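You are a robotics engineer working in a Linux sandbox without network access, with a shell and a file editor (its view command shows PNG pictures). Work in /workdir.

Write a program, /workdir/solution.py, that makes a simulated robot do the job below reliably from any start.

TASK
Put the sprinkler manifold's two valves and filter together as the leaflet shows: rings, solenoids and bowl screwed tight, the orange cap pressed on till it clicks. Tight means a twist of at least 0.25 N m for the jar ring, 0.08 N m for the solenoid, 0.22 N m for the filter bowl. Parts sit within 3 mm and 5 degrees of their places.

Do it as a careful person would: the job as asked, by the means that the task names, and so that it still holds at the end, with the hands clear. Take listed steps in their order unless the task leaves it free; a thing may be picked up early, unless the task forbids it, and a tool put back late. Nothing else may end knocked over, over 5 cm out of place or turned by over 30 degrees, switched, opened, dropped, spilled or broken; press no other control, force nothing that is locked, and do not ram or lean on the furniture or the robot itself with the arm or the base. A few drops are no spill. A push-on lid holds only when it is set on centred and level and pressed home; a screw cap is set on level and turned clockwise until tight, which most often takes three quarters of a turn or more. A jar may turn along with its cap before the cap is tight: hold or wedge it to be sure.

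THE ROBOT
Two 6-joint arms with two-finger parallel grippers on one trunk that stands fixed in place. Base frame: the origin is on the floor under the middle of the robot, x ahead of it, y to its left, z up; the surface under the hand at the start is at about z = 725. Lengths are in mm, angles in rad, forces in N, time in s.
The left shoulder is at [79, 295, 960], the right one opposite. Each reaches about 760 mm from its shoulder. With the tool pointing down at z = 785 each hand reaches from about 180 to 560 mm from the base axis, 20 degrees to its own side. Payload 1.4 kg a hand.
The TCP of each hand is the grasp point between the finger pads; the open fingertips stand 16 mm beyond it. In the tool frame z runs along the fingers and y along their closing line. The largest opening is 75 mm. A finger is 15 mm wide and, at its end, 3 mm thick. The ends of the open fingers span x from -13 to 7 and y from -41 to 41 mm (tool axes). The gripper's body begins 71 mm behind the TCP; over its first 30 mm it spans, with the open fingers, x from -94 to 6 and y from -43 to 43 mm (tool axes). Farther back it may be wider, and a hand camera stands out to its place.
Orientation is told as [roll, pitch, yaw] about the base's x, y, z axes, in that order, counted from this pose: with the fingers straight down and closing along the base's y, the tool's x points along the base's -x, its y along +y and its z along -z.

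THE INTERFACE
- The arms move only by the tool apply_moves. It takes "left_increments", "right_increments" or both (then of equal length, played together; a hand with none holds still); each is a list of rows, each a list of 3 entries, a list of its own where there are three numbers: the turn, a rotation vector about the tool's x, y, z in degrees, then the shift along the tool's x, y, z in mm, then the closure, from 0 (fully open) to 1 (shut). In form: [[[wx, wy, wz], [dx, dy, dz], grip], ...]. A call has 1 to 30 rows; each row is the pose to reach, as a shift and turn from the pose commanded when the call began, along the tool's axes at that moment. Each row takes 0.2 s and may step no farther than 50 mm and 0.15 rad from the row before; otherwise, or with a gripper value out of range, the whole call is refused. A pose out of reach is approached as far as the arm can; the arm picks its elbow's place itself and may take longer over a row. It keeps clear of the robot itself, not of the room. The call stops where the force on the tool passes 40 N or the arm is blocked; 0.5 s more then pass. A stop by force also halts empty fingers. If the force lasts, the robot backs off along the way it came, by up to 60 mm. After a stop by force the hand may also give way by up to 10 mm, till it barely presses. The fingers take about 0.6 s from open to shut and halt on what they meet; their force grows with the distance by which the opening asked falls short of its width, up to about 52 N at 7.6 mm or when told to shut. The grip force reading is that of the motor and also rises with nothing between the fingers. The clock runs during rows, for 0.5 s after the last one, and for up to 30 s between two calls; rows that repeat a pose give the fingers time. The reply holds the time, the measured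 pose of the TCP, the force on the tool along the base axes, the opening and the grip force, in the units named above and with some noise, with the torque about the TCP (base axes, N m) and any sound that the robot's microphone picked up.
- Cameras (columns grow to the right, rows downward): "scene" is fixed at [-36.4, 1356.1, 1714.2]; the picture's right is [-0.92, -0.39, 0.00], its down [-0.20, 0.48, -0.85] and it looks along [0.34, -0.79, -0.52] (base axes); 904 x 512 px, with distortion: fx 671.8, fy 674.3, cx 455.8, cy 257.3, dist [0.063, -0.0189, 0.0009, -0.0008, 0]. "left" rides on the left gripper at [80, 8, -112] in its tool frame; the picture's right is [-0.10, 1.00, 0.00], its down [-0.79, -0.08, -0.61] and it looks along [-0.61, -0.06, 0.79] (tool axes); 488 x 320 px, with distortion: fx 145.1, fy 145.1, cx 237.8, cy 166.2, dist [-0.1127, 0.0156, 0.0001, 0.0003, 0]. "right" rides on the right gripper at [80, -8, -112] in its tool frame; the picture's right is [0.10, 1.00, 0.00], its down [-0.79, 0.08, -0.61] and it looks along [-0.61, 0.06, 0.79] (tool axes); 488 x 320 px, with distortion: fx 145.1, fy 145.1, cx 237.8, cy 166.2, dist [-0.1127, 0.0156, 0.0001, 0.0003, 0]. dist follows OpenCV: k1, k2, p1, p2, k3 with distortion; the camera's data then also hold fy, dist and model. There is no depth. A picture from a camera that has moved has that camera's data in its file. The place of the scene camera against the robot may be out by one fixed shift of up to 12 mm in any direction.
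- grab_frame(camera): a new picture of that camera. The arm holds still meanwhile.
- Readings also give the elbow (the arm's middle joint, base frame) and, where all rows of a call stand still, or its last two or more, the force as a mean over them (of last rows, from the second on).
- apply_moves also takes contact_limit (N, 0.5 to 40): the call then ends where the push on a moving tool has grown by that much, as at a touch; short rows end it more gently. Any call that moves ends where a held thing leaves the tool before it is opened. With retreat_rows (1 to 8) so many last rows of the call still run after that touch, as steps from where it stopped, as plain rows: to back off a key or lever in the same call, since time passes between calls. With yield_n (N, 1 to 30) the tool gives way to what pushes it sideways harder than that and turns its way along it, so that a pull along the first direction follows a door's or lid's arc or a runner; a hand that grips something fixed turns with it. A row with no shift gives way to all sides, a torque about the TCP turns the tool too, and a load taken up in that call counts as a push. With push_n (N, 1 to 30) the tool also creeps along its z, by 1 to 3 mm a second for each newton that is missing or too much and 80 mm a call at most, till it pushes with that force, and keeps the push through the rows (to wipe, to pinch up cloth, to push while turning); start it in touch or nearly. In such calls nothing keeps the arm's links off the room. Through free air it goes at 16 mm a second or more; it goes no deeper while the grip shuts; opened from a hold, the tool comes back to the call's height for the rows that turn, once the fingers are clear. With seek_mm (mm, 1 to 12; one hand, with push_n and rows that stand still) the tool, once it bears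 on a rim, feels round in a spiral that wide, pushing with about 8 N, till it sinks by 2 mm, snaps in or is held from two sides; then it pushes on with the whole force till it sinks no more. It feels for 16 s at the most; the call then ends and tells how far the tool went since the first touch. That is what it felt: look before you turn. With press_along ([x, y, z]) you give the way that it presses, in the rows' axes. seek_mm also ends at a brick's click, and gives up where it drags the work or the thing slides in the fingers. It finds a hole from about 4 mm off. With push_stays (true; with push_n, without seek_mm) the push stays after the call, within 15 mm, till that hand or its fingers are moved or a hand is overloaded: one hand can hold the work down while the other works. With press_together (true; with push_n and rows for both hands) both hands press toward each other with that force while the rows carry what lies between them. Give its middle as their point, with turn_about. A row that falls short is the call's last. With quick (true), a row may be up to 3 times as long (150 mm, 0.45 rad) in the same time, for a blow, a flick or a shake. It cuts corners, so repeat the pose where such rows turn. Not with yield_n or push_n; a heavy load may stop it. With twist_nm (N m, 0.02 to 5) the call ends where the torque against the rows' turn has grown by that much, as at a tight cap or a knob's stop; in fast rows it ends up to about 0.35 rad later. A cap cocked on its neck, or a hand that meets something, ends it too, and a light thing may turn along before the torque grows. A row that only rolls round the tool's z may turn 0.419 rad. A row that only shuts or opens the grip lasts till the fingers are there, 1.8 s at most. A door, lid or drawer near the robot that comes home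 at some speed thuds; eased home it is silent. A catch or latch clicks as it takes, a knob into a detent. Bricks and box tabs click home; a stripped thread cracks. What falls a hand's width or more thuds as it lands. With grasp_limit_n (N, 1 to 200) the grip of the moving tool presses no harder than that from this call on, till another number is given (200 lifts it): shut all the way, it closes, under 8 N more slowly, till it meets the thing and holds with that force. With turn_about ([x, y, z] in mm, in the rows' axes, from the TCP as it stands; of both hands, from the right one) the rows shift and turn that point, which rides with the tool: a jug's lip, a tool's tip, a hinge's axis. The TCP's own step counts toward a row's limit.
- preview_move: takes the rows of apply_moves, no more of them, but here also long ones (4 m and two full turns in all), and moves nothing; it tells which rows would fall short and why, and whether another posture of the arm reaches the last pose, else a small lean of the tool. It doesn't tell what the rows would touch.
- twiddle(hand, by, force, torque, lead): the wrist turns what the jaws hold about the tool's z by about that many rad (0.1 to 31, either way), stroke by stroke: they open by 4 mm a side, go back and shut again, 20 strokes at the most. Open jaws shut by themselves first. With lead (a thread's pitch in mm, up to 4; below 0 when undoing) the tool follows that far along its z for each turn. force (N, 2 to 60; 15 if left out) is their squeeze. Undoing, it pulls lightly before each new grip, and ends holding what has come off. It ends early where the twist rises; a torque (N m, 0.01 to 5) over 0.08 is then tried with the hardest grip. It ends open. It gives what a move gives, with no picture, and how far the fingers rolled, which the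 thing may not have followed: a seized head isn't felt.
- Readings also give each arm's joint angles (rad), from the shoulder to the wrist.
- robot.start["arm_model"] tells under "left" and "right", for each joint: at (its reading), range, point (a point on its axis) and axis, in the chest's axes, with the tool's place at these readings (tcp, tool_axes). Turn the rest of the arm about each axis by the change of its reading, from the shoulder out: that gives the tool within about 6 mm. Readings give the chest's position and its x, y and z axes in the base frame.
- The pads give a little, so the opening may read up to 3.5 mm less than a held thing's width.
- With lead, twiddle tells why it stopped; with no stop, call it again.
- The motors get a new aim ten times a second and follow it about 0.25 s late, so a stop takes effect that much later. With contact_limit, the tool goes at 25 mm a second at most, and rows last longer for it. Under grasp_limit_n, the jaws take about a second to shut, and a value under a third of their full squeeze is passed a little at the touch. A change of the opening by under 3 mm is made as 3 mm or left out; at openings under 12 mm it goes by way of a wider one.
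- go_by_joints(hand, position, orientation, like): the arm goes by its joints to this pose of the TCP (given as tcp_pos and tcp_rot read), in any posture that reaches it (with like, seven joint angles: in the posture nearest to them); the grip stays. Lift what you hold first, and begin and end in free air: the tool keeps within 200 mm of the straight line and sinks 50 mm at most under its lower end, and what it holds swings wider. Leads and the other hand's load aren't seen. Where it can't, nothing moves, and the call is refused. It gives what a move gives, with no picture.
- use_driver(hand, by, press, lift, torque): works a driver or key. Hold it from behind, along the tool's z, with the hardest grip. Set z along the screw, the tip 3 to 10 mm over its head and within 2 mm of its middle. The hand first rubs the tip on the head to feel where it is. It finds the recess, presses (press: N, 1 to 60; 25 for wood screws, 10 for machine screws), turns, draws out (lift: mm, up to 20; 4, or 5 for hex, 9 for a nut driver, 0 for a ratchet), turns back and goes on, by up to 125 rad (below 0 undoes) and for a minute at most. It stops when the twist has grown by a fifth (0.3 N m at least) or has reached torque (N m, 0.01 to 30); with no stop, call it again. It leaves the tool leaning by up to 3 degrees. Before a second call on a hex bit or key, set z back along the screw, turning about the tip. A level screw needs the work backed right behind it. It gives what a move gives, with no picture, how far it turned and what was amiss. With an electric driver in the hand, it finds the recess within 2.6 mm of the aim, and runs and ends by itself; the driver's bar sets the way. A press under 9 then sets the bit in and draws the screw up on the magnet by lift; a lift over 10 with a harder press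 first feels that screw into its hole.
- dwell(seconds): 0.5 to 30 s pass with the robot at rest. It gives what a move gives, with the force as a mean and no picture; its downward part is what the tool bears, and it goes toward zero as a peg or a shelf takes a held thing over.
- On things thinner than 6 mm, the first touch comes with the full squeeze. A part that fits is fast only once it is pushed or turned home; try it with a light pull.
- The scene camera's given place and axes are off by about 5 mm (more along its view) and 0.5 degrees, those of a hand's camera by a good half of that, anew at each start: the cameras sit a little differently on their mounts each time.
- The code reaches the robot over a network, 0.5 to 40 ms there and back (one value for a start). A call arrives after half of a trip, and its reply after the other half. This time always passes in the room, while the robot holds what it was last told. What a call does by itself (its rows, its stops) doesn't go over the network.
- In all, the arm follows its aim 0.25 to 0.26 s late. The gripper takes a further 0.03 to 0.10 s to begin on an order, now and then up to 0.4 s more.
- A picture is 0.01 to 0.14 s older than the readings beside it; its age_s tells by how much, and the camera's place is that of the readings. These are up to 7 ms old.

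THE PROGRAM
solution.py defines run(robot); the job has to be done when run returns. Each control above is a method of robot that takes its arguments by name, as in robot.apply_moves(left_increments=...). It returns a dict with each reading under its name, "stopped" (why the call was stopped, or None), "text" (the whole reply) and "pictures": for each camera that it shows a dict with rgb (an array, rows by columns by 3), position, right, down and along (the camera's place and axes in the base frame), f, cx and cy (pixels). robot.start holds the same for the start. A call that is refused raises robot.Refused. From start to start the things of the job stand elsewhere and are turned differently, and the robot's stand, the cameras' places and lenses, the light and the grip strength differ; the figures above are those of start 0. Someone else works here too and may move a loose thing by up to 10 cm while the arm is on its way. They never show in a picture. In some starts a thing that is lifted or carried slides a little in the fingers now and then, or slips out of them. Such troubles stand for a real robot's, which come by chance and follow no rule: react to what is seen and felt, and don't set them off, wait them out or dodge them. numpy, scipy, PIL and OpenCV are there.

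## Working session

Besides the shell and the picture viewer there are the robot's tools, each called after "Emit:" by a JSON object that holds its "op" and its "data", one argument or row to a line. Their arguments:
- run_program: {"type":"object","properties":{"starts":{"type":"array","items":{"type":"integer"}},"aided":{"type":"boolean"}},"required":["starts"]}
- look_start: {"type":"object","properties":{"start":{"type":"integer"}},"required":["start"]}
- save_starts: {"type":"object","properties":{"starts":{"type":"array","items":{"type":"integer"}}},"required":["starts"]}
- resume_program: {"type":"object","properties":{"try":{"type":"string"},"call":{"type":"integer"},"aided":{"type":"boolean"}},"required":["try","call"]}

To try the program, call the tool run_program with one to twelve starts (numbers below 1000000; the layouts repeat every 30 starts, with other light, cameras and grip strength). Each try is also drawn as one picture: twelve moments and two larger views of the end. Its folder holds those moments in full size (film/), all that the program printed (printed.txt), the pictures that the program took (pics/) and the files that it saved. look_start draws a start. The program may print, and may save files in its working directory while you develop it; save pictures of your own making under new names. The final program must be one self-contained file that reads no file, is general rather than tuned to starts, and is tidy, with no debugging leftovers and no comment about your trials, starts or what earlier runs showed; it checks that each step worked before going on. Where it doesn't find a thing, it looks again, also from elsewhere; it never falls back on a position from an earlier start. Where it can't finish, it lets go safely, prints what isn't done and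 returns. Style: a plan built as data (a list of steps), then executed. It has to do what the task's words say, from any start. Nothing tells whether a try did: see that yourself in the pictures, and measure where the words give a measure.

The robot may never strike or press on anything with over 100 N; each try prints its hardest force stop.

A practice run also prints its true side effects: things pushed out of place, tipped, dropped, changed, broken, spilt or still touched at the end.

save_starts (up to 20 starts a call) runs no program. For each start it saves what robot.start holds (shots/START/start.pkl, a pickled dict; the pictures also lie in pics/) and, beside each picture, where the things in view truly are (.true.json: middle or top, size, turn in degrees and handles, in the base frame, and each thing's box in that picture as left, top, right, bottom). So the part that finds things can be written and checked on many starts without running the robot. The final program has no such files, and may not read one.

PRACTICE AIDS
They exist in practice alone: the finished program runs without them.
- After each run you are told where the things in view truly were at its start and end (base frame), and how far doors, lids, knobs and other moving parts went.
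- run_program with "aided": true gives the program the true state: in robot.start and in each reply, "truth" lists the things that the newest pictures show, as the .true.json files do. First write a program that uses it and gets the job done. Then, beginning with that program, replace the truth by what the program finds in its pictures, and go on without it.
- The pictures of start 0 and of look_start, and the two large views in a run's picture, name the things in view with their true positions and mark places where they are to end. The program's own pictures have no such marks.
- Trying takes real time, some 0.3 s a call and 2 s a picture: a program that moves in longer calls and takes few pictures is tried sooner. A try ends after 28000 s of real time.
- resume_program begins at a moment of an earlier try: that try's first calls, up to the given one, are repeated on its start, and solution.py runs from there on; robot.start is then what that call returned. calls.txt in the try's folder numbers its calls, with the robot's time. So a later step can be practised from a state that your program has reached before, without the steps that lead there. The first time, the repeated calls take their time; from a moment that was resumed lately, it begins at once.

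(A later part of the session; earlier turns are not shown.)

```bash
cd /workdir; cat src/d_vision.py src/e_arm.py
```

```text
# ---------------------------------------------------------------- pictures and edges

class View:
    """A picture with its lens and the pose of its camera."""

    def __init__(self, picture):
        self.image = picture["rgb"].astype(np.float32)
        self.size = np.array(self.image.shape[1::-1])
        self.focal = np.array([picture["f"], picture.get("fy", picture["f"])])
        self.centre = np.array([picture["cx"], picture["cy"]])
        self.distortion = np.array(picture.get("dist", np.zeros(5)), float)
        u, _, v = np.linalg.svd(np.array([picture[k] for k in ("right", "down", "along")]).T)
        self.pose = frame(u @ v, picture["position"])
        self.hands = []         # the bodies of the robot that may be in the way
        self.colours = None     # see colour_evidence

    @property
    def eye(self):
        return self.pose[:3, 3]

    def project(self, points):
        local = (points - self.eye) @ self.pose[:3, :3]
        x = local[..., :2] / np.maximum(local[..., 2:], 1e-3)
        in_range = (abs(x) < .75 * self.size / self.focal).all(-1, keepdims=True)
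        k1, k2, p1, p2, k3 = self.distortion
        rr = (x * x).sum(-1, keepdims=True)
        x = x * (1 + rr * (k1 + rr * (k2 + rr * k3)) + 2 * (x @ [[p2], [p1]])) + rr * [p2, p1]
        return np.where(in_range, x * self.focal + self.centre, -999.)

    def rays(self, pixels):
        x = ((pixels - self.centre) / self.focal).reshape(-1, 1, 2)
        x = cv2.undistortPointsIter(x, EYE, self.distortion, None, None, (1, 20, 0))[:, 0]
        return unit(np.c_[x, np.ones(len(x))]) @ self.pose[:3, :3].T

    def shows(self, pixels, border=2):
        return ((pixels > border) & (pixels < self.size - 1 - border)).all(-1)

    def sample(self, pixels, image=None):
        image = self.image if image is None else image
        count = pixels.size // 2
        rows = np.resize(pixels.astype(np.float32), (-(-count // 1024), 1024, 2))
        values = cv2.remap(image, rows, None, cv2.INTER_LINEAR, borderMode=cv2.BORDER_REPLICATE)
        return values.reshape((-1,) + image.shape[2:])[:count].reshape(pixels.shape[:-1] + image.shape[2:])

    def pixels(self, step):
        return np.stack(grid(*(np.arange(step // 2, n, step, dtype=float) for n in self.size)), 1)

    def balance(self, bodies):
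        """Take out the colour cast: the board, the first of the bodies, is to look like wood."""
        pixels = self.pixels(8)
        colours = self.sample(pixels)[cast(bodies + self.hands, self.eye, self.rays(pixels))[2] == 0]
        colours = colours[colours[:, 0] > 1.2 * colours[:, 2]]
        if len(colours) > 20:
            self.image = self.image * (WOOD / np.median(colours, 0)).astype(np.float32)


class Edges:
    """Points of a model's outline, each with the places across it where the picture has an edge."""
    STEP = .5

    def __init__(self, view, points, directions, lengths, reach, colours):
        """colours are those expected on the two sides, NaN where they aren't known."""
        self.view, self.points = view, points
        self.pixels, tangents, scale = self.project(view, points, directions)
        self.normals = tangents[:, ::-1] * [1, -1]
        self.weights = np.minimum(lengths * scale, 6) / 3
        half = int(reach / self.STEP)
        steps = np.arange(-half - 4, half + 5)[:, None] * self.STEP
        line = self.pixels[:, None] + steps * self.normals[:, None]
        aside = (np.clip(self.weights, .3, 1.5)[:, None] * tangents)[:, None]
        seen = (view.sample(line) + view.sample(line + aside) + view.sample(line - aside)) / 3
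        change, expected = seen[:, 6:-2] - seen[:, 2:-6], colours[1] - colours[0]
        known = ~np.isnan(expected[:, :1])
        size = norm(change)
        agreeing = np.where(known, (change * unit(np.nan_to_num(expected))[:, None]).sum(2), size)
        strength = np.maximum(agreeing, 0) ** 2 / (size + 1e-6)
        ratio = np.log((np.stack([seen[:, :-8], seen[:, 8:]]) + 12) / (colours[:, :, None] + 12))
        light = ratio.mean(-1, keepdims=True)
        unlike = np.nan_to_num((light[..., 0] / .55) ** 2 + (norm(ratio - light) / .25) ** 2).sum(0)
        a, b, c = strength[:, :-2], strength[:, 1:-1], strength[:, 2:]
        faint = 6 + .15 * np.where(known, norm(expected)[:, None], 40)
        quality = np.where((b >= a) & (b > c), b * b / (b * b + faint ** 2) / (1 + unlike[:, 1:-1] / 2), 0)
        best = np.argsort(-quality, axis=1)[:, :4]
        fine = np.clip((a - c) / 2 / np.minimum(a - 2 * b + c, -1e-6), -.5, .5)
        self.offsets = (best + 1 - half + np.take_along_axis(fine, best, 1)) * self.STEP
        self.quality = np.take_along_axis(quality, best, 1)

    @staticmethod
    def project(view, points, directions):
        pixels = view.project(points)
        step = (view.project(points + .1 * directions) - pixels) * 10
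        return pixels, unit(step), norm(step)

    def slopes(self, centre):
        """How far each point moves across its edge as the model twists about the centre."""
        push = np.stack([((self.view.project(self.points + .1 * axis) - self.pixels) * self.normals).sum(1)
                         for axis in EYE], 1) * 10
        return np.c_[np.cross(self.points - centre, push), push]


def find_edges(view, bodies, others, reach):
    """Look for the visible outline of the bodies, up to reach pixels from where it should be."""
    pieces = []
    for i, (shape, pose) in enumerate(bodies):
        points, directions, lengths = shape.outline(carry(inverse(pose), view.eye))
        pieces.append((carry(pose, points), directions @ pose[:3, :3].T, lengths, np.full(len(points), i)))
    points, directions, lengths, owners = (np.concatenate(p) for p in zip(*pieces))
    pixels, tangents, scale = Edges.project(view, points, directions)
    everything, distance = bodies + others + view.hands, norm(points - view.eye)
    keep = np.flatnonzero(view.shows(pixels, 4) & (lengths * scale > .25))
    keep = keep[cast(everything, view.eye, unit(points[keep] - view.eye))[0] > distance[keep] - 1.5]
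    if len(keep) < 3:
        return None
    across = .8 * tangents[keep, ::-1] * [1, -1]
    depth, colours, seen = cast(everything, view.eye, view.rays(np.r_[pixels[keep] - across, pixels[keep] + across]))
    depth, colours, seen = depth.reshape(2, -1), colours.reshape(2, -1, 3), seen.reshape(2, -1)
    hidden = ((seen >= len(bodies)) & (depth < distance[keep] - 3)).any(0)
    useful = (seen == owners[keep]).any(0) & ~hidden & ~(norm(colours[1] - colours[0]) < 12)
    if useful.sum() < 3:
        return None
    keep = keep[useful]
    edges = Edges(view, points[keep], directions[keep], lengths[keep], reach, colours[:, useful])
    edges.owners = owners[keep]
    return edges


def fit_edges(edge_sets, slopes, prior, covariance, reach):
    """The motion that best lays the outlines on their edges, the pictures' information about it
    and the share of the outline that found an edge."""
    offsets, quality, weights = (np.concatenate([getattr(e, name) for e in edge_sets])
                                 for name in ("offsets", "quality", "weights"))
    stiffness, x = np.linalg.inv(covariance), np.zeros(len(prior))
    for width in np.repeat(np.geomspace(reach / 2, .7, 5), 3):
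        miss = offsets - (slopes @ x)[:, None]
        belief = quality * np.exp(-.5 * (miss / width) ** 2)
        belief *= weights[:, None] * np.sqrt(quality) / (belief.sum(1, keepdims=True) + .08)
        information = slopes.T @ (slopes * belief.sum(1)[:, None]) / width ** 2
        pull = slopes.T @ (belief * miss).sum(1) / width ** 2 + stiffness @ (prior - x)
        x = x + np.linalg.solve(information + stiffness, pull)
    return x, information, belief.sum() / weights.sum()


def fit_bodies(views, bodies, others, centre, covariance, reaches=(5, 3)):
    """The motion about the centre that lays the bodies on their edges in the views."""
    motion, information, share = frame(), np.zeros((6, 6)), 0.
    for reach in reaches:
        found = [e for e in (find_edges(v, placed(motion, bodies), others, reach) for v in views) if e]
        if not found:
            break
        middle = carry(motion, centre)
        x, information, share = fit_edges(found, np.vstack([e.slopes(middle) for e in found]),
                                          untwist(inverse(motion), middle), covariance, reach)
        motion = twist(x, middle) @ motion
    return motion, information, share
# ---------------------------------------------------------------- the arms

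SIDES = {"left": 1, "right": -1}
FINGERS_DOWN = np.diag([-1., 1, -1])
# Each joint: where it sits on the link before, its axis and its angle at a reading of zero.
LINKS = [((0, 0, 0), Z, 0), ((20, 0, 0), Y, 0), ((0, 0, 264), Y, -np.pi / 2),
         ((245, 0, 60), Y, -np.pi / 2), ((0, 0, -74), X, 0), ((0, 0, 0), Z, 0)]
FLANGE = frame(FINGERS_DOWN, (-44, 0, -166.3))
MASSES = [(1, (0, 0, 132), 1.4), (2, (120, 0, 50), 1.), (3, (20, 0, -50), .45),
          (4, (0, 0, -30), .4), (5, (-5, 0, -80), .7)]
LOWEST = np.array([-2.5, -1.535, .55, -1.535, -1.535, -2.059])
HIGHEST = np.array([2.5, 2.059, 3.054, 1.535, 1.535, 2.059])
FULL_OPENING = 75
# A finger along the tool's z: (z, its edge toward -x, its thickness). Its other edge is at x = 6.5.
FINGER = np.array([(-58, -75, 22.6), (-48, -65, 22.6), (-32, -48.5, 15.1), (-12, -30, 6.5),
                   (2, -16.5, 3.9), (16, -6, 2)])
# The fingers' and the motor's outline as the hand's camera sees it: (x, y from the pad, z).
FINGER_OUTLINE = [[(-52.7, 2.5, -36.2), (-34.1, 1.2, -16.2), (-17.8, -.1, .8), (-5.3, -.4, 12.8)],
                  [(7, 1.8, 13.3), (6.9, 3.9, 1.8), (6.7, 6.5, -12.2), (6.5, 15.1, -32.2),
                   (6.5, 22.6, -50.2), (7.9, 22.6, -62.2)]]
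MOTOR_OUTLINE = [(-43.4, 28.9, -97.2), (-39.9, 27.9, -132.2)]
FINGER_SHAPES = [Box((-75, 7), (0, 24 * s), (-60, 15), BLACK, slopes=[((-.72, 0, .69), 15.5), ((0, .95 * s, .3), 7)])
                 for s in (1, -1)]
PALM = [(Box((-94, 8), (-48, 48), (-90, -58), BLACK), frame()),
        (Lathe([(0, -270, BLACK), (31, -270), (31, -84), (0, -84)]), shift(-44)),
        (Box((0, 106), (-24, 24), (-160, -118), BLACK), frame())]


def link_frames(angles, shoulder):
    """The frames of the six links and of the tool."""
    frames = [shoulder]
    for i, (place, axis, zero) in enumerate(LINKS):
        frames.append(frames[-1] @ frame(turn(axis, angles[..., i] + zero), place))
    return frames[1:] + [frames[-1] @ FLANGE]


def joint_angles(tool, shoulder):
    """The angles that put the tool at a pose; NaN out of reach."""
    wrist = inverse(shoulder) @ tool @ inverse(FLANGE)
    x, y, z = np.moveaxis(wrist[..., :3, 3], -1, 0)
    swing = np.arctan2(y, x)
    rest = turn(Z, -swing) @ wrist[..., :3, :3]
    pitch = np.arctan2(rest[..., 0, 2], rest[..., 2, 2])
    out, up = np.hypot(x, y) - 20 + 74 * np.sin(pitch), z + 74 * np.cos(pitch)
    upper, lower = 264, np.hypot(245, 60)
    cosine = (out ** 2 + up ** 2 - upper ** 2 - lower ** 2) / (2 * upper * lower)
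    bend = np.where(abs(cosine) < 1, np.arccos(np.clip(cosine, -1, 1)), np.nan)
    lift = np.arctan2(out, up) - np.arctan2(lower * np.sin(bend), upper + lower * cosine)
    elbow = bend + np.arctan2(60, 245)
    return np.stack([swing, lift, elbow, (pitch - lift - elbow + 2 * np.pi) % (2 * np.pi) - np.pi,
                     np.arcsin(np.clip(-rest[..., 1, 2], -1, 1)),
                     np.arctan2(rest[..., 1, 0], rest[..., 1, 1])], -1)


def gravity_torques(angles):
    frames = link_frames(np.nan_to_num(angles), frame())
    torques = np.zeros(np.shape(angles))
    for link, place, mass in MASSES:
        centre = (frames[link] @ np.r_[place, 1])[..., :3]
        for j in range(1, link + 1):
            lever, axis = centre - frames[j][..., :3, 3], frames[j][..., :3, :3] @ LINKS[j][1]
            torques[..., j] += 9.81e-3 * mass * (lever[..., 0] * axis[..., 1] - lever[..., 1] * axis[..., 0])
    return torques


def slack(angles):
    """The least distance of the joints from their limits; -1 out of reach."""
    return np.nan_to_num(np.minimum(angles - LOWEST, HIGHEST - angles).min(-1), nan=-1)


def tool_pose(place, heading=0., tilt=0.):
    """The fingers point down, then are tilted up toward the heading."""
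    return frame(turn(Z, heading) @ turn(Y, -np.asarray(tilt)) @ FINGERS_DOWN, place)


def finger_balls(opening):
    """Balls (x, y, z, radius) that stand for the two fingers."""
    balls = []
    for z in (14.8, 10, 4, -3, -11, -20, -30, -41, -52):
        edge, thick = (np.interp(z, FINGER[:, 0], FINGER[:, i]) for i in (1, 2))
        radius = min(thick / 2, 4)
        count = int((6.5 - edge) / (radius + 5)) + 2
        for x, y in product(np.linspace(edge + radius, 6.5 - radius, count), {radius, thick - radius}):
            balls += [(x, s * (opening / 2 + y), z, radius) for s in (1, -1)]
    return np.array(balls)


def hand_balls(opening):
    """Balls for the fingers, the palm, the motor, the camera and its bracket."""
    palm = np.stack(grid(np.linspace(-86, -2, 7), np.linspace(-40, 40, 6), (-76, -95), [9]), 1)
    motor = np.stack(grid([-44], [0], (-115, -140, -166), [36]), 1)
    camera = np.stack(grid((76, 88, 100), (-18, -6, 6, 18), (-110, -122, -134), [6]), 1)
    bracket = np.stack(grid((0, 20, 40, 60), [0], [-135], [17]), 1)
    return np.vstack([finger_balls(opening), palm, motor, camera, bracket])


class Calibration:
    """Where a hand's camera truly is, given the joints' readings: a Kalman filter over the errors
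    of the shoulder's place, of the joints' zeros, their sag and their play, and of the camera's seat."""
    BASE, ZERO, SAG, PLAY, SEAT = (slice(i, i + 6) for i in range(0, 30, 6))
    PLAY_SIZE = .07 * DEG

    def __init__(self, shoulder, mount):
        self.shoulder, self.mount = shoulder, mount
        self.sigma = np.r_[[.8 * DEG] * 3, 18, 18, 5, [1.7 * DEG] * 6, np.array([.01, .3, .3, .6, .6, .6]) * DEG,
                           [self.PLAY_SIZE] * 6, [.4 * DEG] * 3, 2, 2, 3.5]
        self.state, self.covariance = np.zeros(30), np.diag(self.sigma ** 2)

    def ends(self, state):
        return self.shoulder @ twist(state[..., self.BASE]), twist(state[..., self.SEAT]) @ self.mount

    def bent(self, angles, state):
        angles = angles + state[..., self.ZERO] + state[..., self.PLAY]
        return angles + state[..., self.SAG] * gravity_torques(angles)

    def camera(self, angles, state=None):
        state = self.state if state is None else state
        shoulder, seat = self.ends(state)
        return link_frames(self.bent(angles, state), shoulder)[-1] @ seat

    def angles(self, camera):
        """The readings at which the camera is at a pose."""
        shoulder, seat = self.ends(self.state)
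        true = joint_angles(camera @ inverse(seat), shoulder)
        return true - self.state[self.ZERO] - self.state[self.PLAY] - self.state[self.SAG] * gravity_torques(true)

    def travel(self, change):
        """What was known of the joints' play fades as they move."""
        kept = np.ones(30)
        kept[self.PLAY] = np.exp(-abs(change) / .05 - norm(change) / .5)
        self.state *= kept
        self.covariance = self.covariance * np.outer(kept, kept) + np.diag((1 - kept ** 2) * self.sigma ** 2)

    def slopes(self, angles):
        """How the camera twists about its own place with each error."""
        here, steps = self.camera(angles), self.sigma * 1e-3
        there = self.camera(angles, self.state + np.diag(steps))
        return np.c_[rotvec(there[:, :3, :3] @ here[:3, :3].T), there[:, :3, 3] - here[:3, 3]].T / steps

    def doubt(self, angles):
        slopes = self.slopes(angles)
        return slopes @ self.covariance @ slopes.T

    def learn(self, angles, camera, noise):
        before = self.state
        for _ in range(3):
            here, slopes = self.camera(angles), self.slopes(angles)
            gain = self.covariance @ slopes.T @ np.linalg.inv(slopes @ self.covariance @ slopes.T + noise)
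            miss = untwist(camera @ inverse(here), here[:3, 3]) + slopes @ (self.state - before)
            self.state = before + gain @ miss
        covariance = self.covariance - gain @ slopes @ self.covariance
        self.covariance = (covariance + covariance.T) / 2


class Arm:
    """One arm, moved in true poses of its tool."""

    def __init__(self, robot, hand):
        self.robot, self.hand, self.side = robot, hand, SIDES[hand]
        self.shoulder = shift(*np.add(robot.start["chest position"], (60, 300 * self.side, 0)))
        self.reply = robot.start
        self.command = self.reading
        self.readings = joint_angles(self.reading, self.shoulder)
        self.mount = inverse(self.reading) @ View(robot.start["pictures"][hand]).pose
        self.calibration = Calibration(self.shoulder, self.mount)
        self.closure, self.adrift = 0., True
        self.part = self.hold = None    # the held part and its pose in the tool's frame

    def __getitem__(self, name):
        return self.reply[f"{self.hand}_{name}"]

    @property
    def reading(self):
        return frame(Rotation.from_euler("xyz", self["tcp_rot"]).as_matrix() @ FINGERS_DOWN, self["tcp_pos"])

    @property
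    def pose(self):
        return self.tool_at(self.readings)

    @property
    def aim(self):
        return self.tool_at(joint_angles(self.command, self.shoulder))

    def tool_at(self, angles):
        return self.calibration.camera(angles) @ inverse(self.mount)

    def angles_for(self, tool):
        return self.calibration.angles(tool @ self.mount)

    def bodies(self, tool):
        half = self["opening"] / 2
        return placed(tool, PALM + [(shape, shift(y=s * half)) for shape, s in zip(FINGER_SHAPES, (1, -1))])

    def link_balls(self, angles):
        """Centres of balls of about 40 mm radius along the arm, from the elbow to the wrist."""
        frames = link_frames(angles, self.shoulder)
        return np.concatenate([carry(frames[2], [(x, 0, 55) for x in range(0, 250, 49)]),
                               carry(frames[3], [(20, 0, -40), (40, 0, -74)])], -2)

    def take_in(self, reply):
        self.reply = reply
        angles = joint_angles(self.reading, self.shoulder)
        self.calibration.travel(angles - self.readings)
        self.readings = angles

    def go_by_joints(self, command):
        """The only move that sets the commanded pose outright."""
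        orientation = Rotation.from_matrix(command[:3, :3] @ FINGERS_DOWN).as_euler("xyz")
        self.take_in(self.robot.go_by_joints(hand=self.hand, position=command[:3, 3].tolist(),
                                             orientation=orientation.tolist()))
        self.command, self.adrift = command, False

    def play(self, commands, **options):
        """Run through poses as the robot reads them; tell whether the arm got to the end."""
        for first in range(0, len(commands), 30):
            steps = inverse(self.command) @ commands[first:first + 30]
            rows = [[(rotvec(s[:3, :3]) / DEG).tolist(), s[:3, 3].tolist(), self.closure] for s in steps]
            self.take_in(self.robot.apply_moves(**{self.hand + "_increments": rows}, **options))
            self.command = self.command @ steps[-1]
            if self.reply["stopped"]:
                note("stopped", self.hand, self.reply["stopped"])  #dbg
                self.command, self.adrift = self.reading, True
                return False
        return True

    def follow(self, path, pace=30, **options):
        """Run along a list of joint readings, at most pace mm a row, starting and ending gently."""
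        path = np.vstack([joint_angles(self.command, self.shoulder), path])
        if slack(path[1:]).min() < -.03 or np.isnan(path).any():
            raise Trouble("a move is out of reach")
        share = np.linspace(0, len(path) - 1, 12 * len(path))
        path = np.stack([np.interp(share, np.arange(len(path)), a) for a in path.T], 1)
        poses = link_frames(path, self.shoulder)[-1]
        turns = norm(rotvec(poses[1:, :3, :3] @ np.swapaxes(poses[:-1, :3, :3], 1, 2)))
        rows = np.r_[0, np.cumsum(np.maximum(norm(np.diff(poses[:, :3, 3], axis=0)) / pace, turns / .11) + 1e-6)]
        speeds = np.ones(int(rows[-1]) + 2)
        speeds[[0, -1]] = .5
        marks = np.cumsum(speeds) / speeds.sum() * rows[-1]
        angles = np.stack([np.interp(marks, rows, a) for a in path.T], 1)
        return self.play(link_frames(angles, self.shoulder)[-1], **options)

    def through(self, tools, **options):
        """Run through true poses, one a row."""
        angles = self.angles_for(np.asarray(tools))
        if slack(angles).min() < -.03:
            raise Trouble("a move is out of reach")
        return self.play(link_frames(angles, self.shoulder)[-1], **options)

    def straight(self, tool, pace=10, **options):
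        start = self.aim
        count = int(norm(tool[:3, 3] - start[:3, 3]) / 10) + 2
        return self.follow(self.angles_for(between(start, tool, count)), pace, **options)

    def set_opening(self, opening):
        self.closure = float(np.clip(1 - opening / FULL_OPENING, 0, 1))
        self.play(np.array([self.command]))

    def squeeze(self, force):
        self.closure = 1.
        self.play(np.array([self.command] * 8), grasp_limit_n=force)

    def find_fingers(self, views):
        """Measure the camera's place on the hand by the outline of the open fingers."""
        lines = [np.add(line, (0, FULL_OPENING / 2, 0)) for line in FINGER_OUTLINE] + [np.array(MOTOR_OUTLINE)]
        share = np.linspace(.12, .88, 7)[:, None]
        sides = [(a * [1, s, 1], b * [1, s, 1])[::s] for line in lines for a, b in zip(line, line[1:]) for s in (1, -1)]
        points = np.vstack([a + share * (b - a) for a, b in sides])
        directions = np.repeat([unit(b - a) for a, b in sides], len(share), 0)
        colours = np.repeat([[(28, 28, 28)], [(110, 110, 100)]], len(points), 1).astype(float)
        motion = frame()
        for reach in (8, 5, 3):
            found = [Edges(v, carry(v.pose @ inverse(self.mount) @ motion, points),
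                           directions @ (v.pose @ inverse(self.mount))[:3, :3].T,
                           np.full(len(points), 3.), reach, colours) for v in views]
            slopes = np.vstack([e.slopes(e.view.eye) @ np.kron(np.eye(2), e.view.pose[:3, :3]) for e in found])
            in_camera = inverse(self.mount) @ motion @ self.mount
            x, _, share_found = fit_edges(found, slopes, untwist(inverse(in_camera), np.zeros(3)),
                                          spread(.3 * DEG, 2.5) * len(views) ** -1, reach)
            motion = self.mount @ twist(x) @ in_camera @ inverse(self.mount)
        note("fingers", self.hand, untwist(motion, np.zeros(3)) * ([57] * 3 + [1] * 3), share_found)  #dbg
        self.mount = inverse(motion) @ self.mount
```

```bash
cd /workdir; cat src/f_bench.py src/h_plan.py
```

```text
# ---------------------------------------------------------------- the bench: looking and getting about

LINK = Lathe([(0, -40, MIRROR), (42, -40), (42, 40), (0, 40)])
UNSEEN = [(Box((-300, 230), (-360, 360), (-12, 95)), frame())]
CAMERA_NOISE = spread(.03 * DEG, .12)


def find_board(pictures):
    """The board's rough pose: a wooden oblong with a dark middle, on green, in the fixed camera."""
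    view, cell = View(pictures["scene"]), 4
    xs, ys = np.arange(100, 1100, cell), np.arange(-800, 700, cell)
    pixels = view.project(np.stack(grid(xs, ys, [BOARD_TOP]), 1))
    red, green, blue = np.log(view.sample(pixels) + 10).T
    warmth = np.clip(2 * red - green - blue, -.2, .8) * view.shows(pixels)
    top = np.dstack([warmth.reshape(len(xs), -1), .5 * np.clip(green, 3.8, 4.8).reshape(len(xs), -1)])
    best = (-np.inf, None)
    for heading in np.arange(-24, 25, 3) * DEG:
        x, y, _ = (np.stack(grid(np.arange(-65, 66), np.arange(-100, 101), [0]), 1) * cell @ turn(Z, heading)).T
        wood = (abs(x) < BOARD_HALF[0]) & (abs(y) < BOARD_HALF[1])
        dark = (abs(x - 35) < 48) & (abs(y) < 122)
        rim = (abs(x + 15) < BOARD_HALF[0] + 15) & (abs(y) < BOARD_HALF[1] + 20) & ~wood
        wood &= ~dark
        pattern = np.stack([wood / wood.sum() - .6 * rim / rim.sum() - .4 * dark / dark.sum(),
                            .4 * wood / wood.sum() - .4 * dark / dark.sum()], 1).reshape(131, 201, 2)
        score = cv2.matchTemplate(top.astype(np.float32), pattern.astype(np.float32), cv2.TM_CCORR)
        i, j = np.unravel_index(score.argmax(), score.shape)
        if score[i, j] > best[0]:
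            best = score[i, j], frame(turn(Z, heading), (xs[i + 65], ys[j + 100], BOARD_TOP))
    return best[1]


def likeness(seen, expected):
    ratio = np.log((seen + 12) / (expected + 12))
    light = ratio.mean(-1, keepdims=True)
    return np.exp(-.5 * ((light[..., 0] / .45) ** 2 + (norm(ratio - light) / .18) ** 2))


def search(score, mean, covariance, rounds, draws, random):
    """The cross-entropy method: draw, keep the best and draw again around them."""
    for _ in range(rounds):
        tries = np.vstack([mean, random.multivariate_normal(mean, covariance, draws, method="eigh")])
        scores = score(tries)
        best = tries[np.argsort(-scores)[:draws // 8]]
        mean, covariance = best[:draws // 16].mean(0), .2 * covariance + .9 * np.cov(best.T)
    return best[0], scores.max()


def part_balls(kind):
    """Balls along the rims and flanks of a part."""
    balls = []
    for radius, _, low, high in kind.shape.drums:
        z, a = grid(np.linspace(low + 1, high - 1, int((high - low) / 14) + 2),
                    np.linspace(0, 2 * np.pi, int(radius / 2) + 4, endpoint=False))
        balls.append(np.c_[(radius - 1) * np.cos(a), (radius - 1) * np.sin(a), z, 1 + 0 * z])
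    return np.vstack(balls)


class Bench:
    """What is known of the board, the manifold, the parts and the two arms."""

    def __init__(self, robot):
        self.robot = robot
        self.arms = [Arm(robot, hand) for hand in SIDES]
        self.board = find_board(robot.start["pictures"])
        self.manifold, self.manifold_doubt = self.board, spread(0, 0)
        self.loosen(.6)
        self.parts, self.surveyed = [], False
        self.random = np.random.default_rng(0)

    def other(self, arm):
        return self.arms[arm is self.arms[0]]

    def loosen(self, play):
        """The manifold may have shifted between its cleats."""
        self.manifold_doubt = self.manifold_doubt + spread((1e-5, 1e-5, play / 150), (play, play, 1e-3))

    def fixture(self):
        return placed(self.board, BOARD) + placed(self.manifold, MANIFOLD)

    def scenery(self, *skipped):
        """The table and the parts, all but the held and the skipped ones."""
        skipped += tuple(arm.part for arm in self.arms)
        return placed(self.board, TABLE) + [(p.kind.shape, p.pose) for p in self.parts if p not in skipped]

    def arm_bodies(self, arm):
        return arm.bodies(arm.pose) + [(LINK, shift(*p)) for p in arm.link_balls(arm.readings)]

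    def obstacles(self, *skipped):
        return (self.fixture() + self.scenery(*skipped)
                + placed(self.board, SURROUNDINGS + ([] if self.surveyed else UNSEEN)))

    # ---- looking

    def look(self, arm):
        """Take a picture with a hand's camera and fit it to the board and the manifold."""
        view = View(self.robot.grab_frame(camera=arm.hand)["pictures"][arm.hand])
        calibration, angles = arm.calibration, arm.readings
        view.pose = expected = calibration.camera(angles)
        doubt = calibration.doubt(angles) + CAMERA_NOISE
        others = self.scenery() + ([(arm.part.kind.shape, arm.pose @ arm.hold)] if arm.part else [])
        view.hands = arm.bodies(arm.pose) + self.arm_bodies(self.other(arm))
        view.balance(self.fixture() + others)
        blur = view.focal[0] * np.sqrt(np.trace(doubt[:3, :3]) + np.trace(doubt[3:, 3:]) / 200 ** 2)
        if blur > 6:
            self.place_roughly(view, doubt, others)
        share = 0
        for reach in (8, 5, 3) if blur > 4 else (5, 3) if blur > 1.2 else (3,):
            view.hands[:len(PALM) + 2] = arm.bodies(view.pose @ inverse(arm.mount))
            edges = find_edges(view, self.fixture(), others, reach)
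            if edges is None:
                break
            middle = self.manifold[:3, 3]
            slopes = np.c_[-edges.slopes(view.eye), edges.slopes(middle) * (edges.owners >= len(BOARD))[:, None]]
            joint_doubt = np.block([[doubt, np.zeros((6, 6))], [np.zeros((6, 6)), self.manifold_doubt]])
            prior = np.r_[untwist(expected @ inverse(view.pose), view.eye), np.zeros(6)]
            x, information, share = fit_edges([edges], slopes, prior, joint_doubt * 3, reach)
            view.pose = twist(x[:6], view.eye) @ view.pose
        view.trusted = share > .25
        if view.trusted:
            after = np.linalg.inv(information / 3 + np.linalg.inv(joint_doubt))
            gained = np.linalg.inv(after[:6, :6]) - np.linalg.inv(doubt)
            noise = np.linalg.inv(gained + np.linalg.inv(doubt) * 1e-4)
            step = untwist(view.pose @ inverse(expected), expected[:3, 3])
            seen = twist(step + noise @ np.linalg.solve(doubt, step), expected[:3, 3]) @ expected
            calibration.learn(angles, seen, noise + CAMERA_NOISE)
            self.shift_manifold(twist(x[6:], middle), after[6:, 6:])
        else:
            view.pose = expected
        view.hands[:len(PALM) + 2] = arm.bodies(view.pose @ inverse(arm.mount))
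        seen_by(self, arm, view, locals())  #dbg
        return view

    def shift_manifold(self, motion, doubt):
        self.manifold, self.manifold_doubt = motion @ self.manifold, doubt
        for part in self.parts:
            if part.port:
                part.pose = motion @ part.pose

    def place_roughly(self, view, doubt, others):
        """Bring the camera near its pose by the colours of the board, the manifold and the table."""
        pixels = view.pixels(6)
        rays = view.rays(pixels)
        depth, colours, _ = cast(self.fixture() + others, view.eye, rays)
        free = cast(view.hands, view.eye, rays)[2] < 0
        mask = np.zeros(view.image.shape[:2], np.float32)
        mask[tuple(pixels[free].astype(int).T[::-1])] = 1
        mask = cv2.dilate(mask, np.ones((6, 6)))
        points = view.eye + rays * np.minimum(depth, 1e4)[:, None]
        near = (abs(carry(inverse(self.board), points) + [40, 0, 0]) < [185, 350, 100]).all(1)
        keep = self.random.permutation(np.flatnonzero(free & near & np.isfinite(colours[:, 0])))[:900]
        soft, stiffness = cv2.GaussianBlur(view.image, None, 1.5), np.linalg.inv(doubt)

        def score(xs):
            pixels = view.project(carry(inverse(twist(xs, view.eye)), points[keep]))
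            shown = view.sample(pixels, mask) * view.shows(pixels)
            return (((likeness(view.sample(pixels, soft), colours[keep]) - .5) * shown).sum(1)
                    - .5 * ((xs @ stiffness) * xs).sum(1))
        if len(keep):
            view.pose = twist(search(score, np.zeros(6), doubt * 1.5, 9, 240, self.random)[0], view.eye) @ view.pose

    # ---- getting about

    def room(self, arm, angles, obstacles, opening=None):
        """The least gap between the arm, with what it holds, and the obstacles, for each set of angles."""
        balls = hand_balls(arm["opening"] if opening is None else opening)
        if arm.part:
            load = part_balls(arm.part.kind)
            balls = np.vstack([balls, np.c_[carry(arm.hold, load[:, :3]), load[:, 3]]])
        links = arm.link_balls(angles)
        points = np.concatenate([carry(arm.tool_at(angles), balls[:, :3]), links], 1)
        radii = np.r_[balls[:, 3], np.full(links.shape[1], 40)]
        return np.minimum(gaps(obstacles, points, radii).min(1),
                          gaps(self.arm_bodies(self.other(arm)), points[:, ::5], radii[::5] + 30).min(1))

    def route(self, arm, tool):
        """Joint readings that lead to a pose, over whatever stands between."""
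        ends = np.array([arm.aim, tool])
        outward = unit((ends[:, :3, 3] - arm.shoulder[:3, 3]) * [1, 1, 0])
        obstacles = self.obstacles()
        wanted = np.minimum(self.room(arm, arm.angles_for(ends), obstacles) - 1.5, 14)
        best = (-np.inf, None)
        for level in (0, 50, 80, 110, 140, 175, 210):
            rise = np.maximum(BOARD_TOP + level - ends[:, 2, 3], 0)[:, None] * (level > 0)
            high = moved(ends, rise * (Z - .25 * outward))
            corners = arm.angles_for(np.array([ends[0], high[0], high[1], ends[1]]))
            if slack(corners[1:3]).min() < min(.02, slack(corners[[0, 3]]).min()) or np.isnan(corners).any():
                continue
            legs = [np.linspace(a, b, int(norm(b - a) / .035) + 2)[1:] for a, b in zip(corners, corners[1:])]
            path = np.vstack(legs)
            away = norm(arm.tool_at(path)[:, None, :3, 3] - ends[:, :3, 3])
            spare = (self.room(arm, path, obstacles) - np.minimum((wanted + .15 * away).min(1), 14)).min()
            if spare > best[0]:
                best = spare, path
            if spare >= 0:
                break
        if best[0] < -6:
            raise Trouble("no clear way for the arm")
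        return best[1]

    def travel(self, arm, tool):
        if arm.adrift:
            arm.go_by_joints(arm.command)
        if not arm.follow(self.route(arm, tool), 22 if arm.part else 35):
            raise Trouble("the arm was stopped on its way")
        arm.adrift = norm(arm.command[:3, 3] - arm.reading[:3, 3]) > 5

    def rest_pose(self, arm):
        return tool_pose(arm.shoulder[:3, 3] + (240, 110 * arm.side, -20), 25 * DEG * arm.side)

    def park(self, arm):
        if norm(arm.pose[:3, 3] - self.rest_pose(arm)[:3, 3]) > 40:
            self.travel(arm, self.rest_pose(arm))

    def viewpoints(self, arm, target, distance=150, elevation=55 * DEG, aside=0.):
        """Tool poses that show a point, with their costs, the nearest to the wish first."""
        offset = target - arm.shoulder[:3, 3]
        swing, tilt, below, far = grid(np.arange(-60, 61, 15) * DEG, np.arange(-20, 51, 10) * DEG,
                                       np.array([4, 12, 22]) * DEG, distance * np.array([1, 1.2, 1.45, 1.75, 2.1]))
        heading = np.arctan2(offset[1], offset[0]) + swing
        tools = tool_pose(np.zeros(3), heading, tilt)
        sight = tool_pose(np.zeros(3), heading, tilt + below)[:, :3, 2]
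        tools[:, :3, 3] = target - far[:, None] * sight - (tools @ arm.mount)[:, :3, 3]
        angles = arm.angles_for(tools)
        cost = (3 * np.log(far / distance) + 2 * abs(np.pi / 2 - tilt - below - elevation)
                + abs(swing - aside) + abs(below - 12 * DEG))
        order = [i for i in np.argsort(cost) if slack(angles[i]) > .1]
        obstacles = self.obstacles()
        for first in range(0, len(order), 25):
            some = np.array(order[first:first + 25])
            for i in some[self.room(arm, angles[some], obstacles) > 18]:
                yield cost[i], tools[i]

    def look_at(self, arm, target, **wish):
        for _, tool in self.viewpoints(arm, target, **wish):
            self.travel(arm, tool)
            return self.look(arm)
        raise Trouble("no place to look from")

    def survey(self):
        """Pictures of the whole working area; the first ones also calibrate the hands."""
        stations = [(-60, 60, 0), (-130, 20, -30), (40, 130, 25), (-170, 160, 25), (-110, 270, -20),
                    (60, 280, -30), (50, 260, 30)]
        views = []
        for arm in self.arms:
            self.park(self.other(arm))
            own = []
            for x, y, aside in stations:
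                target = carry(self.board, (x, y * arm.side, 0))
                own.append(self.look_at(arm, target, distance=220, aside=aside * DEG * arm.side))
            if not self.surveyed:
                arm.find_fingers(own[:4])
            views += [view for view in own if view.trusted]
        return views
# ---------------------------------------------------------------- planning grips and regrips

ROLLS = np.arange(36) * 10 * DEG
CORNERS = np.array([(6.5, 0, 16), (-6, 0, 16), (-94, 43, -69), (-94, -43, -69), (6, 45, -48), (6, -45, -48),
                    (105, 22, -105), (105, -22, -105), (-80, 0, -115)])


def open_width(radius):
    return min(2 * radius + 13, FULL_OPENING)


class Grips:
    """The ways to hold a kind of part, but for the roll about its axis."""
    known = {}

    def __init__(self, kind):
        grips = []
        for (radius, low, high), tilt, beyond in product(kind.bands, np.arange(-180, 180, 5) * DEG, (3.2, 6, 9)):
            # The fingertips reach that far beyond the part's axis.
            tool, forward = tool_pose(np.zeros(3), 0., tilt), 1 if tilt >= 0 else -1
            tips = carry(tool, CORNERS[:2])
            heights = np.arange(low - 10, high + 10, max((high - low) / 25, .5)) - tips[:, 2].mean()
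            tools = shift(forward * (beyond - (forward * tips[:, 0]).max()), 0, heights) @ tool
            line = np.arange(low + .125, high, .25)
            x, _, z = np.moveaxis(carry(inverse(tools), np.outer(line, Z)), -1, 0)
            inset = np.minimum.reduce([16 - z, 6.5 - x, (x - np.interp(z, *FINGER.T[:2])) * .7, z + 25])
            touch = np.clip(inset / 4, 0, 1)
            length = touch.sum(1) / 4 + 1e-6
            balls = hand_balls(2 * radius)
            points = carry(tools, balls[:, :3])
            good = np.flatnonzero(((kind.shape.distance(points, radius + .5) - balls[:, 3] > 1.2)
                                   & (kind.shape.distance(points) - balls[:, 3] > -.2)).all(1)
                                  & (length > min(2.4, .15 * (high - low))))
            cost = (5 / np.clip(length, 1.5, 14) + abs(touch @ line / (4 * length) - kind.length / 2) / 60
                    + 2 / np.clip(inset.max(1), 1.5, 6))
            if len(good):
                some = {good[cost[good].argmin()], *good[np.linspace(0, len(good) - 1, 4).round().astype(int)]}
                grips += [(tools[i], radius, cost[i]) for i in sorted(some)]
        self.tools, self.radii, self.costs = (np.array(a) for a in zip(*grips))
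        self.costs -= self.costs.min()

    @classmethod
    def of(cls, kind):
        if kind not in cls.known:
            cls.known[kind] = cls(kind)
        return cls.known[kind]


def way_out(tools):
    """The direction in which open fingers leave a part: up and back, square to the closing line."""
    closing = tools[..., :3, 1]
    return unit(Z - closing * closing[..., 2:] - .5 * tools[..., :3, 2])


def reach_cost(angles):
    spare = slack(angles)
    return np.where(spare > .06, .06 / np.maximum(spare, .06) + .1 * norm(angles[..., 4:]) ** 2, np.inf)


class Stance:
    """A pose of a part, with the cost of each grip and roll for each arm. The costs are first
    guessed from reach alone; those that matter are then checked against the obstacles."""

    def __init__(self, bench, kind, pose, obstacles, wanted=None, toll=0., sweep=0):
        self.bench, self.pose, self.obstacles, self.toll = bench, pose, obstacles, toll
        self.grips = Grips.of(kind)
        self.rolled = pose @ frame(turn(Z, ROLLS))
        self.costs = np.full((2, len(self.grips.costs), len(ROLLS)), np.inf, np.float32)
        self.checked = np.zeros(self.costs.shape[:2], bool)
        self.sweep = sweep
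        for a, arm in enumerate(bench.arms):
            chosen = np.flatnonzero(np.ones(len(self.grips.costs)) if wanted is None else wanted[a])
            upward = np.einsum("rj,gjk->grk", self.rolled[:, 2], self.grips.tools[chosen])
            lowest = (upward[..., :3] @ CORNERS.T).min(-1) + upward[..., 3]
            g, r = np.nonzero((lowest > BOARD_TOP - BOARD_THICK + .5) & (upward[..., 2] < -.15))
            tools = self.rolled[r] @ self.grips.tools[chosen[g]]
            self.costs[a, chosen[g], r] = reach_cost(arm.angles_for(tools)) + 3 * tools[:, 2, 1] ** 2
        self.least = self.with_sweep(self.costs).min(-1)

    def with_sweep(self, costs):
        """A part that is to be screwed must also be free to turn clockwise for some way."""
        return np.max([np.roll(costs, k, -1) for k in range(self.sweep + 1)], 0)

    def check(self, a, g):
        arm, rolls = self.bench.arms[a], np.flatnonzero(np.isfinite(self.costs[a, g]))
        tools, radius = self.rolled[rolls] @ self.grips.tools[g], self.grips.radii[g]
        back = moved(tools, 25 * way_out(tools))
        balls = np.vstack([hand_balls(open_width(radius)), finger_balls(2 * radius)])
        tips = balls[:, 2] > 5
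        room = gaps(self.obstacles, carry(tools, balls[:, :3]), balls[:, 3], 10)
        at_tips = room[:, tips].min(1)
        elsewhere = np.minimum(room[:, ~tips].min(1),
                               gaps(self.obstacles, carry(back, balls[:, :3]), balls[:, 3], 10).min(1))
        penalty = 1 / np.clip(at_tips, .1, 4) + 5 / np.maximum(elsewhere, .1) - .75
        free = (at_tips > .6) & (elsewhere > 2) & (slack(arm.angles_for(back)) > .03)
        self.costs[a, g, rolls] += np.where(free, penalty, np.inf)
        self.least[a, g], self.checked[a, g] = self.with_sweep(self.costs[a, g]).min(), True

    def tool(self, a, g):
        return self.rolled[self.with_sweep(self.costs[a, g]).argmin()] @ self.grips.tools[g]


@dataclass
class Leg:
    """One carry of a part, with the tool's poses for taking it and for setting it down."""
    arm: Arm
    radius: float
    take: np.ndarray
    put: np.ndarray
    target: np.ndarray
    last: bool


def turned_over(kind, pose):
    return pose @ frame(turn(X, np.pi), Z * kind.length)


def resting_poses(kind):
    """The ways in which a part lies still on a level floor at the origin, standing first."""
    r, z = kind.shape.corners.T
    hull = cv2.convexHull(np.c_[r, z].astype(np.float32))[:, 0].astype(float)
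    poses = [frame()]
    for a, b in zip(hull, np.roll(hull, -1, 0)):
        side, centre = unit(b - a), np.array([0, kind.length / 2]) - a
        if min(a[0], b[0]) > 0 and side[1] > .3 and 2 < centre @ side < norm(b - a) - 2:
            pose = frame(turn(Y, np.arctan2(side[1], -side[0])))
            poses.append(lowered(kind, moved(pose, -carry(pose, kind.shape.middle))))
    return poses


def lowered(kind, pose, floor=0.):
    """The pose, moved up or down till the part touches a level floor."""
    r, z = kind.shape.corners.T
    lowest = pose[2, 3] + (z * pose[2, 2] - r * norm(pose[2, :2])).min()
    return moved(pose, Z * (floor - lowest))


def free_spots(bench, part, count=9):
    """Level places on the table and the board, well apart, with room around them."""
    size = part.kind.shape.radius + 4
    x, y = grid(np.arange(-290, -50, 15.), np.arange(-300, 301, 15.))
    floors = np.where(x < -BOARD_HALF[0], -BOARD_THICK, 0)
    spots = carry(bench.board, np.c_[x, y, floors])
    things = bench.fixture()[1:] + bench.scenery(part)[1:]
    room = gaps(things, spots + 8 * Z, size, 50)
    spots = spots[(room > 8) & (abs(x + BOARD_HALF[0]) > size) & (spots[:, 0] > 280)]
    if not len(spots):
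        return []
    worth = gaps(things, spots + 8 * Z, size, 50) - abs(spots[:, 1]) / 15
    chosen = []
    while len(chosen) < count and np.isfinite(worth).any():
        chosen.append(spots[worth.argmax()])
        worth[norm(spots - chosen[-1]) < 55] = -np.inf
    return chosen


def cheapest(layers):
    """The cheapest way through one stance of each layer: its cost and its legs (from, to, arm, grip)."""
    while True:
        grip_costs = layers[0][0].grips.costs
        totals, trail = np.zeros(len(layers[0])), []
        for before, after in zip(layers, layers[1:]):
            leaving = np.array([s.least for s in before]) + totals[:, None, None]
            arriving = np.array([s.least + s.toll for s in after]) + leaving.min(0) + grip_costs
            totals = arriving.min((1, 2))
            trail.append((before, after, leaving.argmin(0), arriving))
        k, legs = totals.argmin(), []
        if not np.isfinite(totals[k]):
            return np.inf, None
        for before, after, source, arriving in reversed(trail):
            a, g = np.unravel_index(arriving[k].argmin(), arriving[k].shape)
            legs.insert(0, (before[source[a, g]], after[k], a, g))
            k = source[a, g]
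        unchecked = [(s, a, g) for *ends, a, g in legs for s in ends if not s.checked[a, g]]
        if not unchecked:
            return totals.min(), legs
        for stance, a, g in unchecked:
            if not stance.checked[a, g]:
                stance.check(a, g)


def plan_leg(bench, part, goal, sweep=0):
    """The first leg of the best way to bring a part to its goal, by up to two places on the bench."""
    kind, obstacles = part.kind, bench.obstacles(part)
    starts = [Stance(bench, kind, pose, obstacles)
              for pose in [part.pose] + [turned_over(kind, part.pose)] * kind.reversible]
    end = Stance(bench, kind, goal, obstacles, sweep=sweep)
    cost, legs = cheapest([starts, [end]])
    if cost > 6:
        wanted = np.isfinite(np.min([s.least for s in starts + [end]], 0))
        stops = []
        for spot in free_spots(bench, part):
            standing, *lying = resting_poses(kind)
            stops.append(Stance(bench, kind, moved(standing, spot), obstacles, wanted, 2))
            if abs(part.axis[2] - 1) > .3:
                leans = (0, -9 * DEG, 9 * DEG) if kind.length < 2 * kind.radius else (0,)
                for pose, lean, heading in product(lying, leans, np.arange(8) * 45 * DEG):
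                    pose = lowered(kind, frame(turn(Z, heading) @ turn(Y, lean)) @ pose)
                    stops.append(Stance(bench, kind, moved(pose, spot), obstacles, wanted, 2.5 + 6 * abs(lean)))
        for count in (1, 2):
            if stops and cost > 7 * count - 1:
                cost, legs = min((cost, legs), cheapest([starts] + [stops] * count + [[end]]), key=lambda c: c[0])
    if legs is None:
        raise Trouble(f"no way to take the {kind.name}")
    note("plan", kind.name, cost, [(bench.arms[a].hand, round(np.arctan2(s.grips.tools[g][0, 2], -s.grips.tools[g][2, 2]) / DEG), np.round(carry(s.grips.tools[g], 16 * Z)[2], 1).item(), np.round(t.pose[:3, 2:].T.ravel(), 1).tolist()) for s, t, a, g in legs])  #dbg
    start, stop, a, g = legs[0]
    part.pose = start.pose
    return Leg(bench.arms[a], start.grips.radii[g], start.tool(a, g), stop.tool(a, g), stop.pose, stop is end)
```

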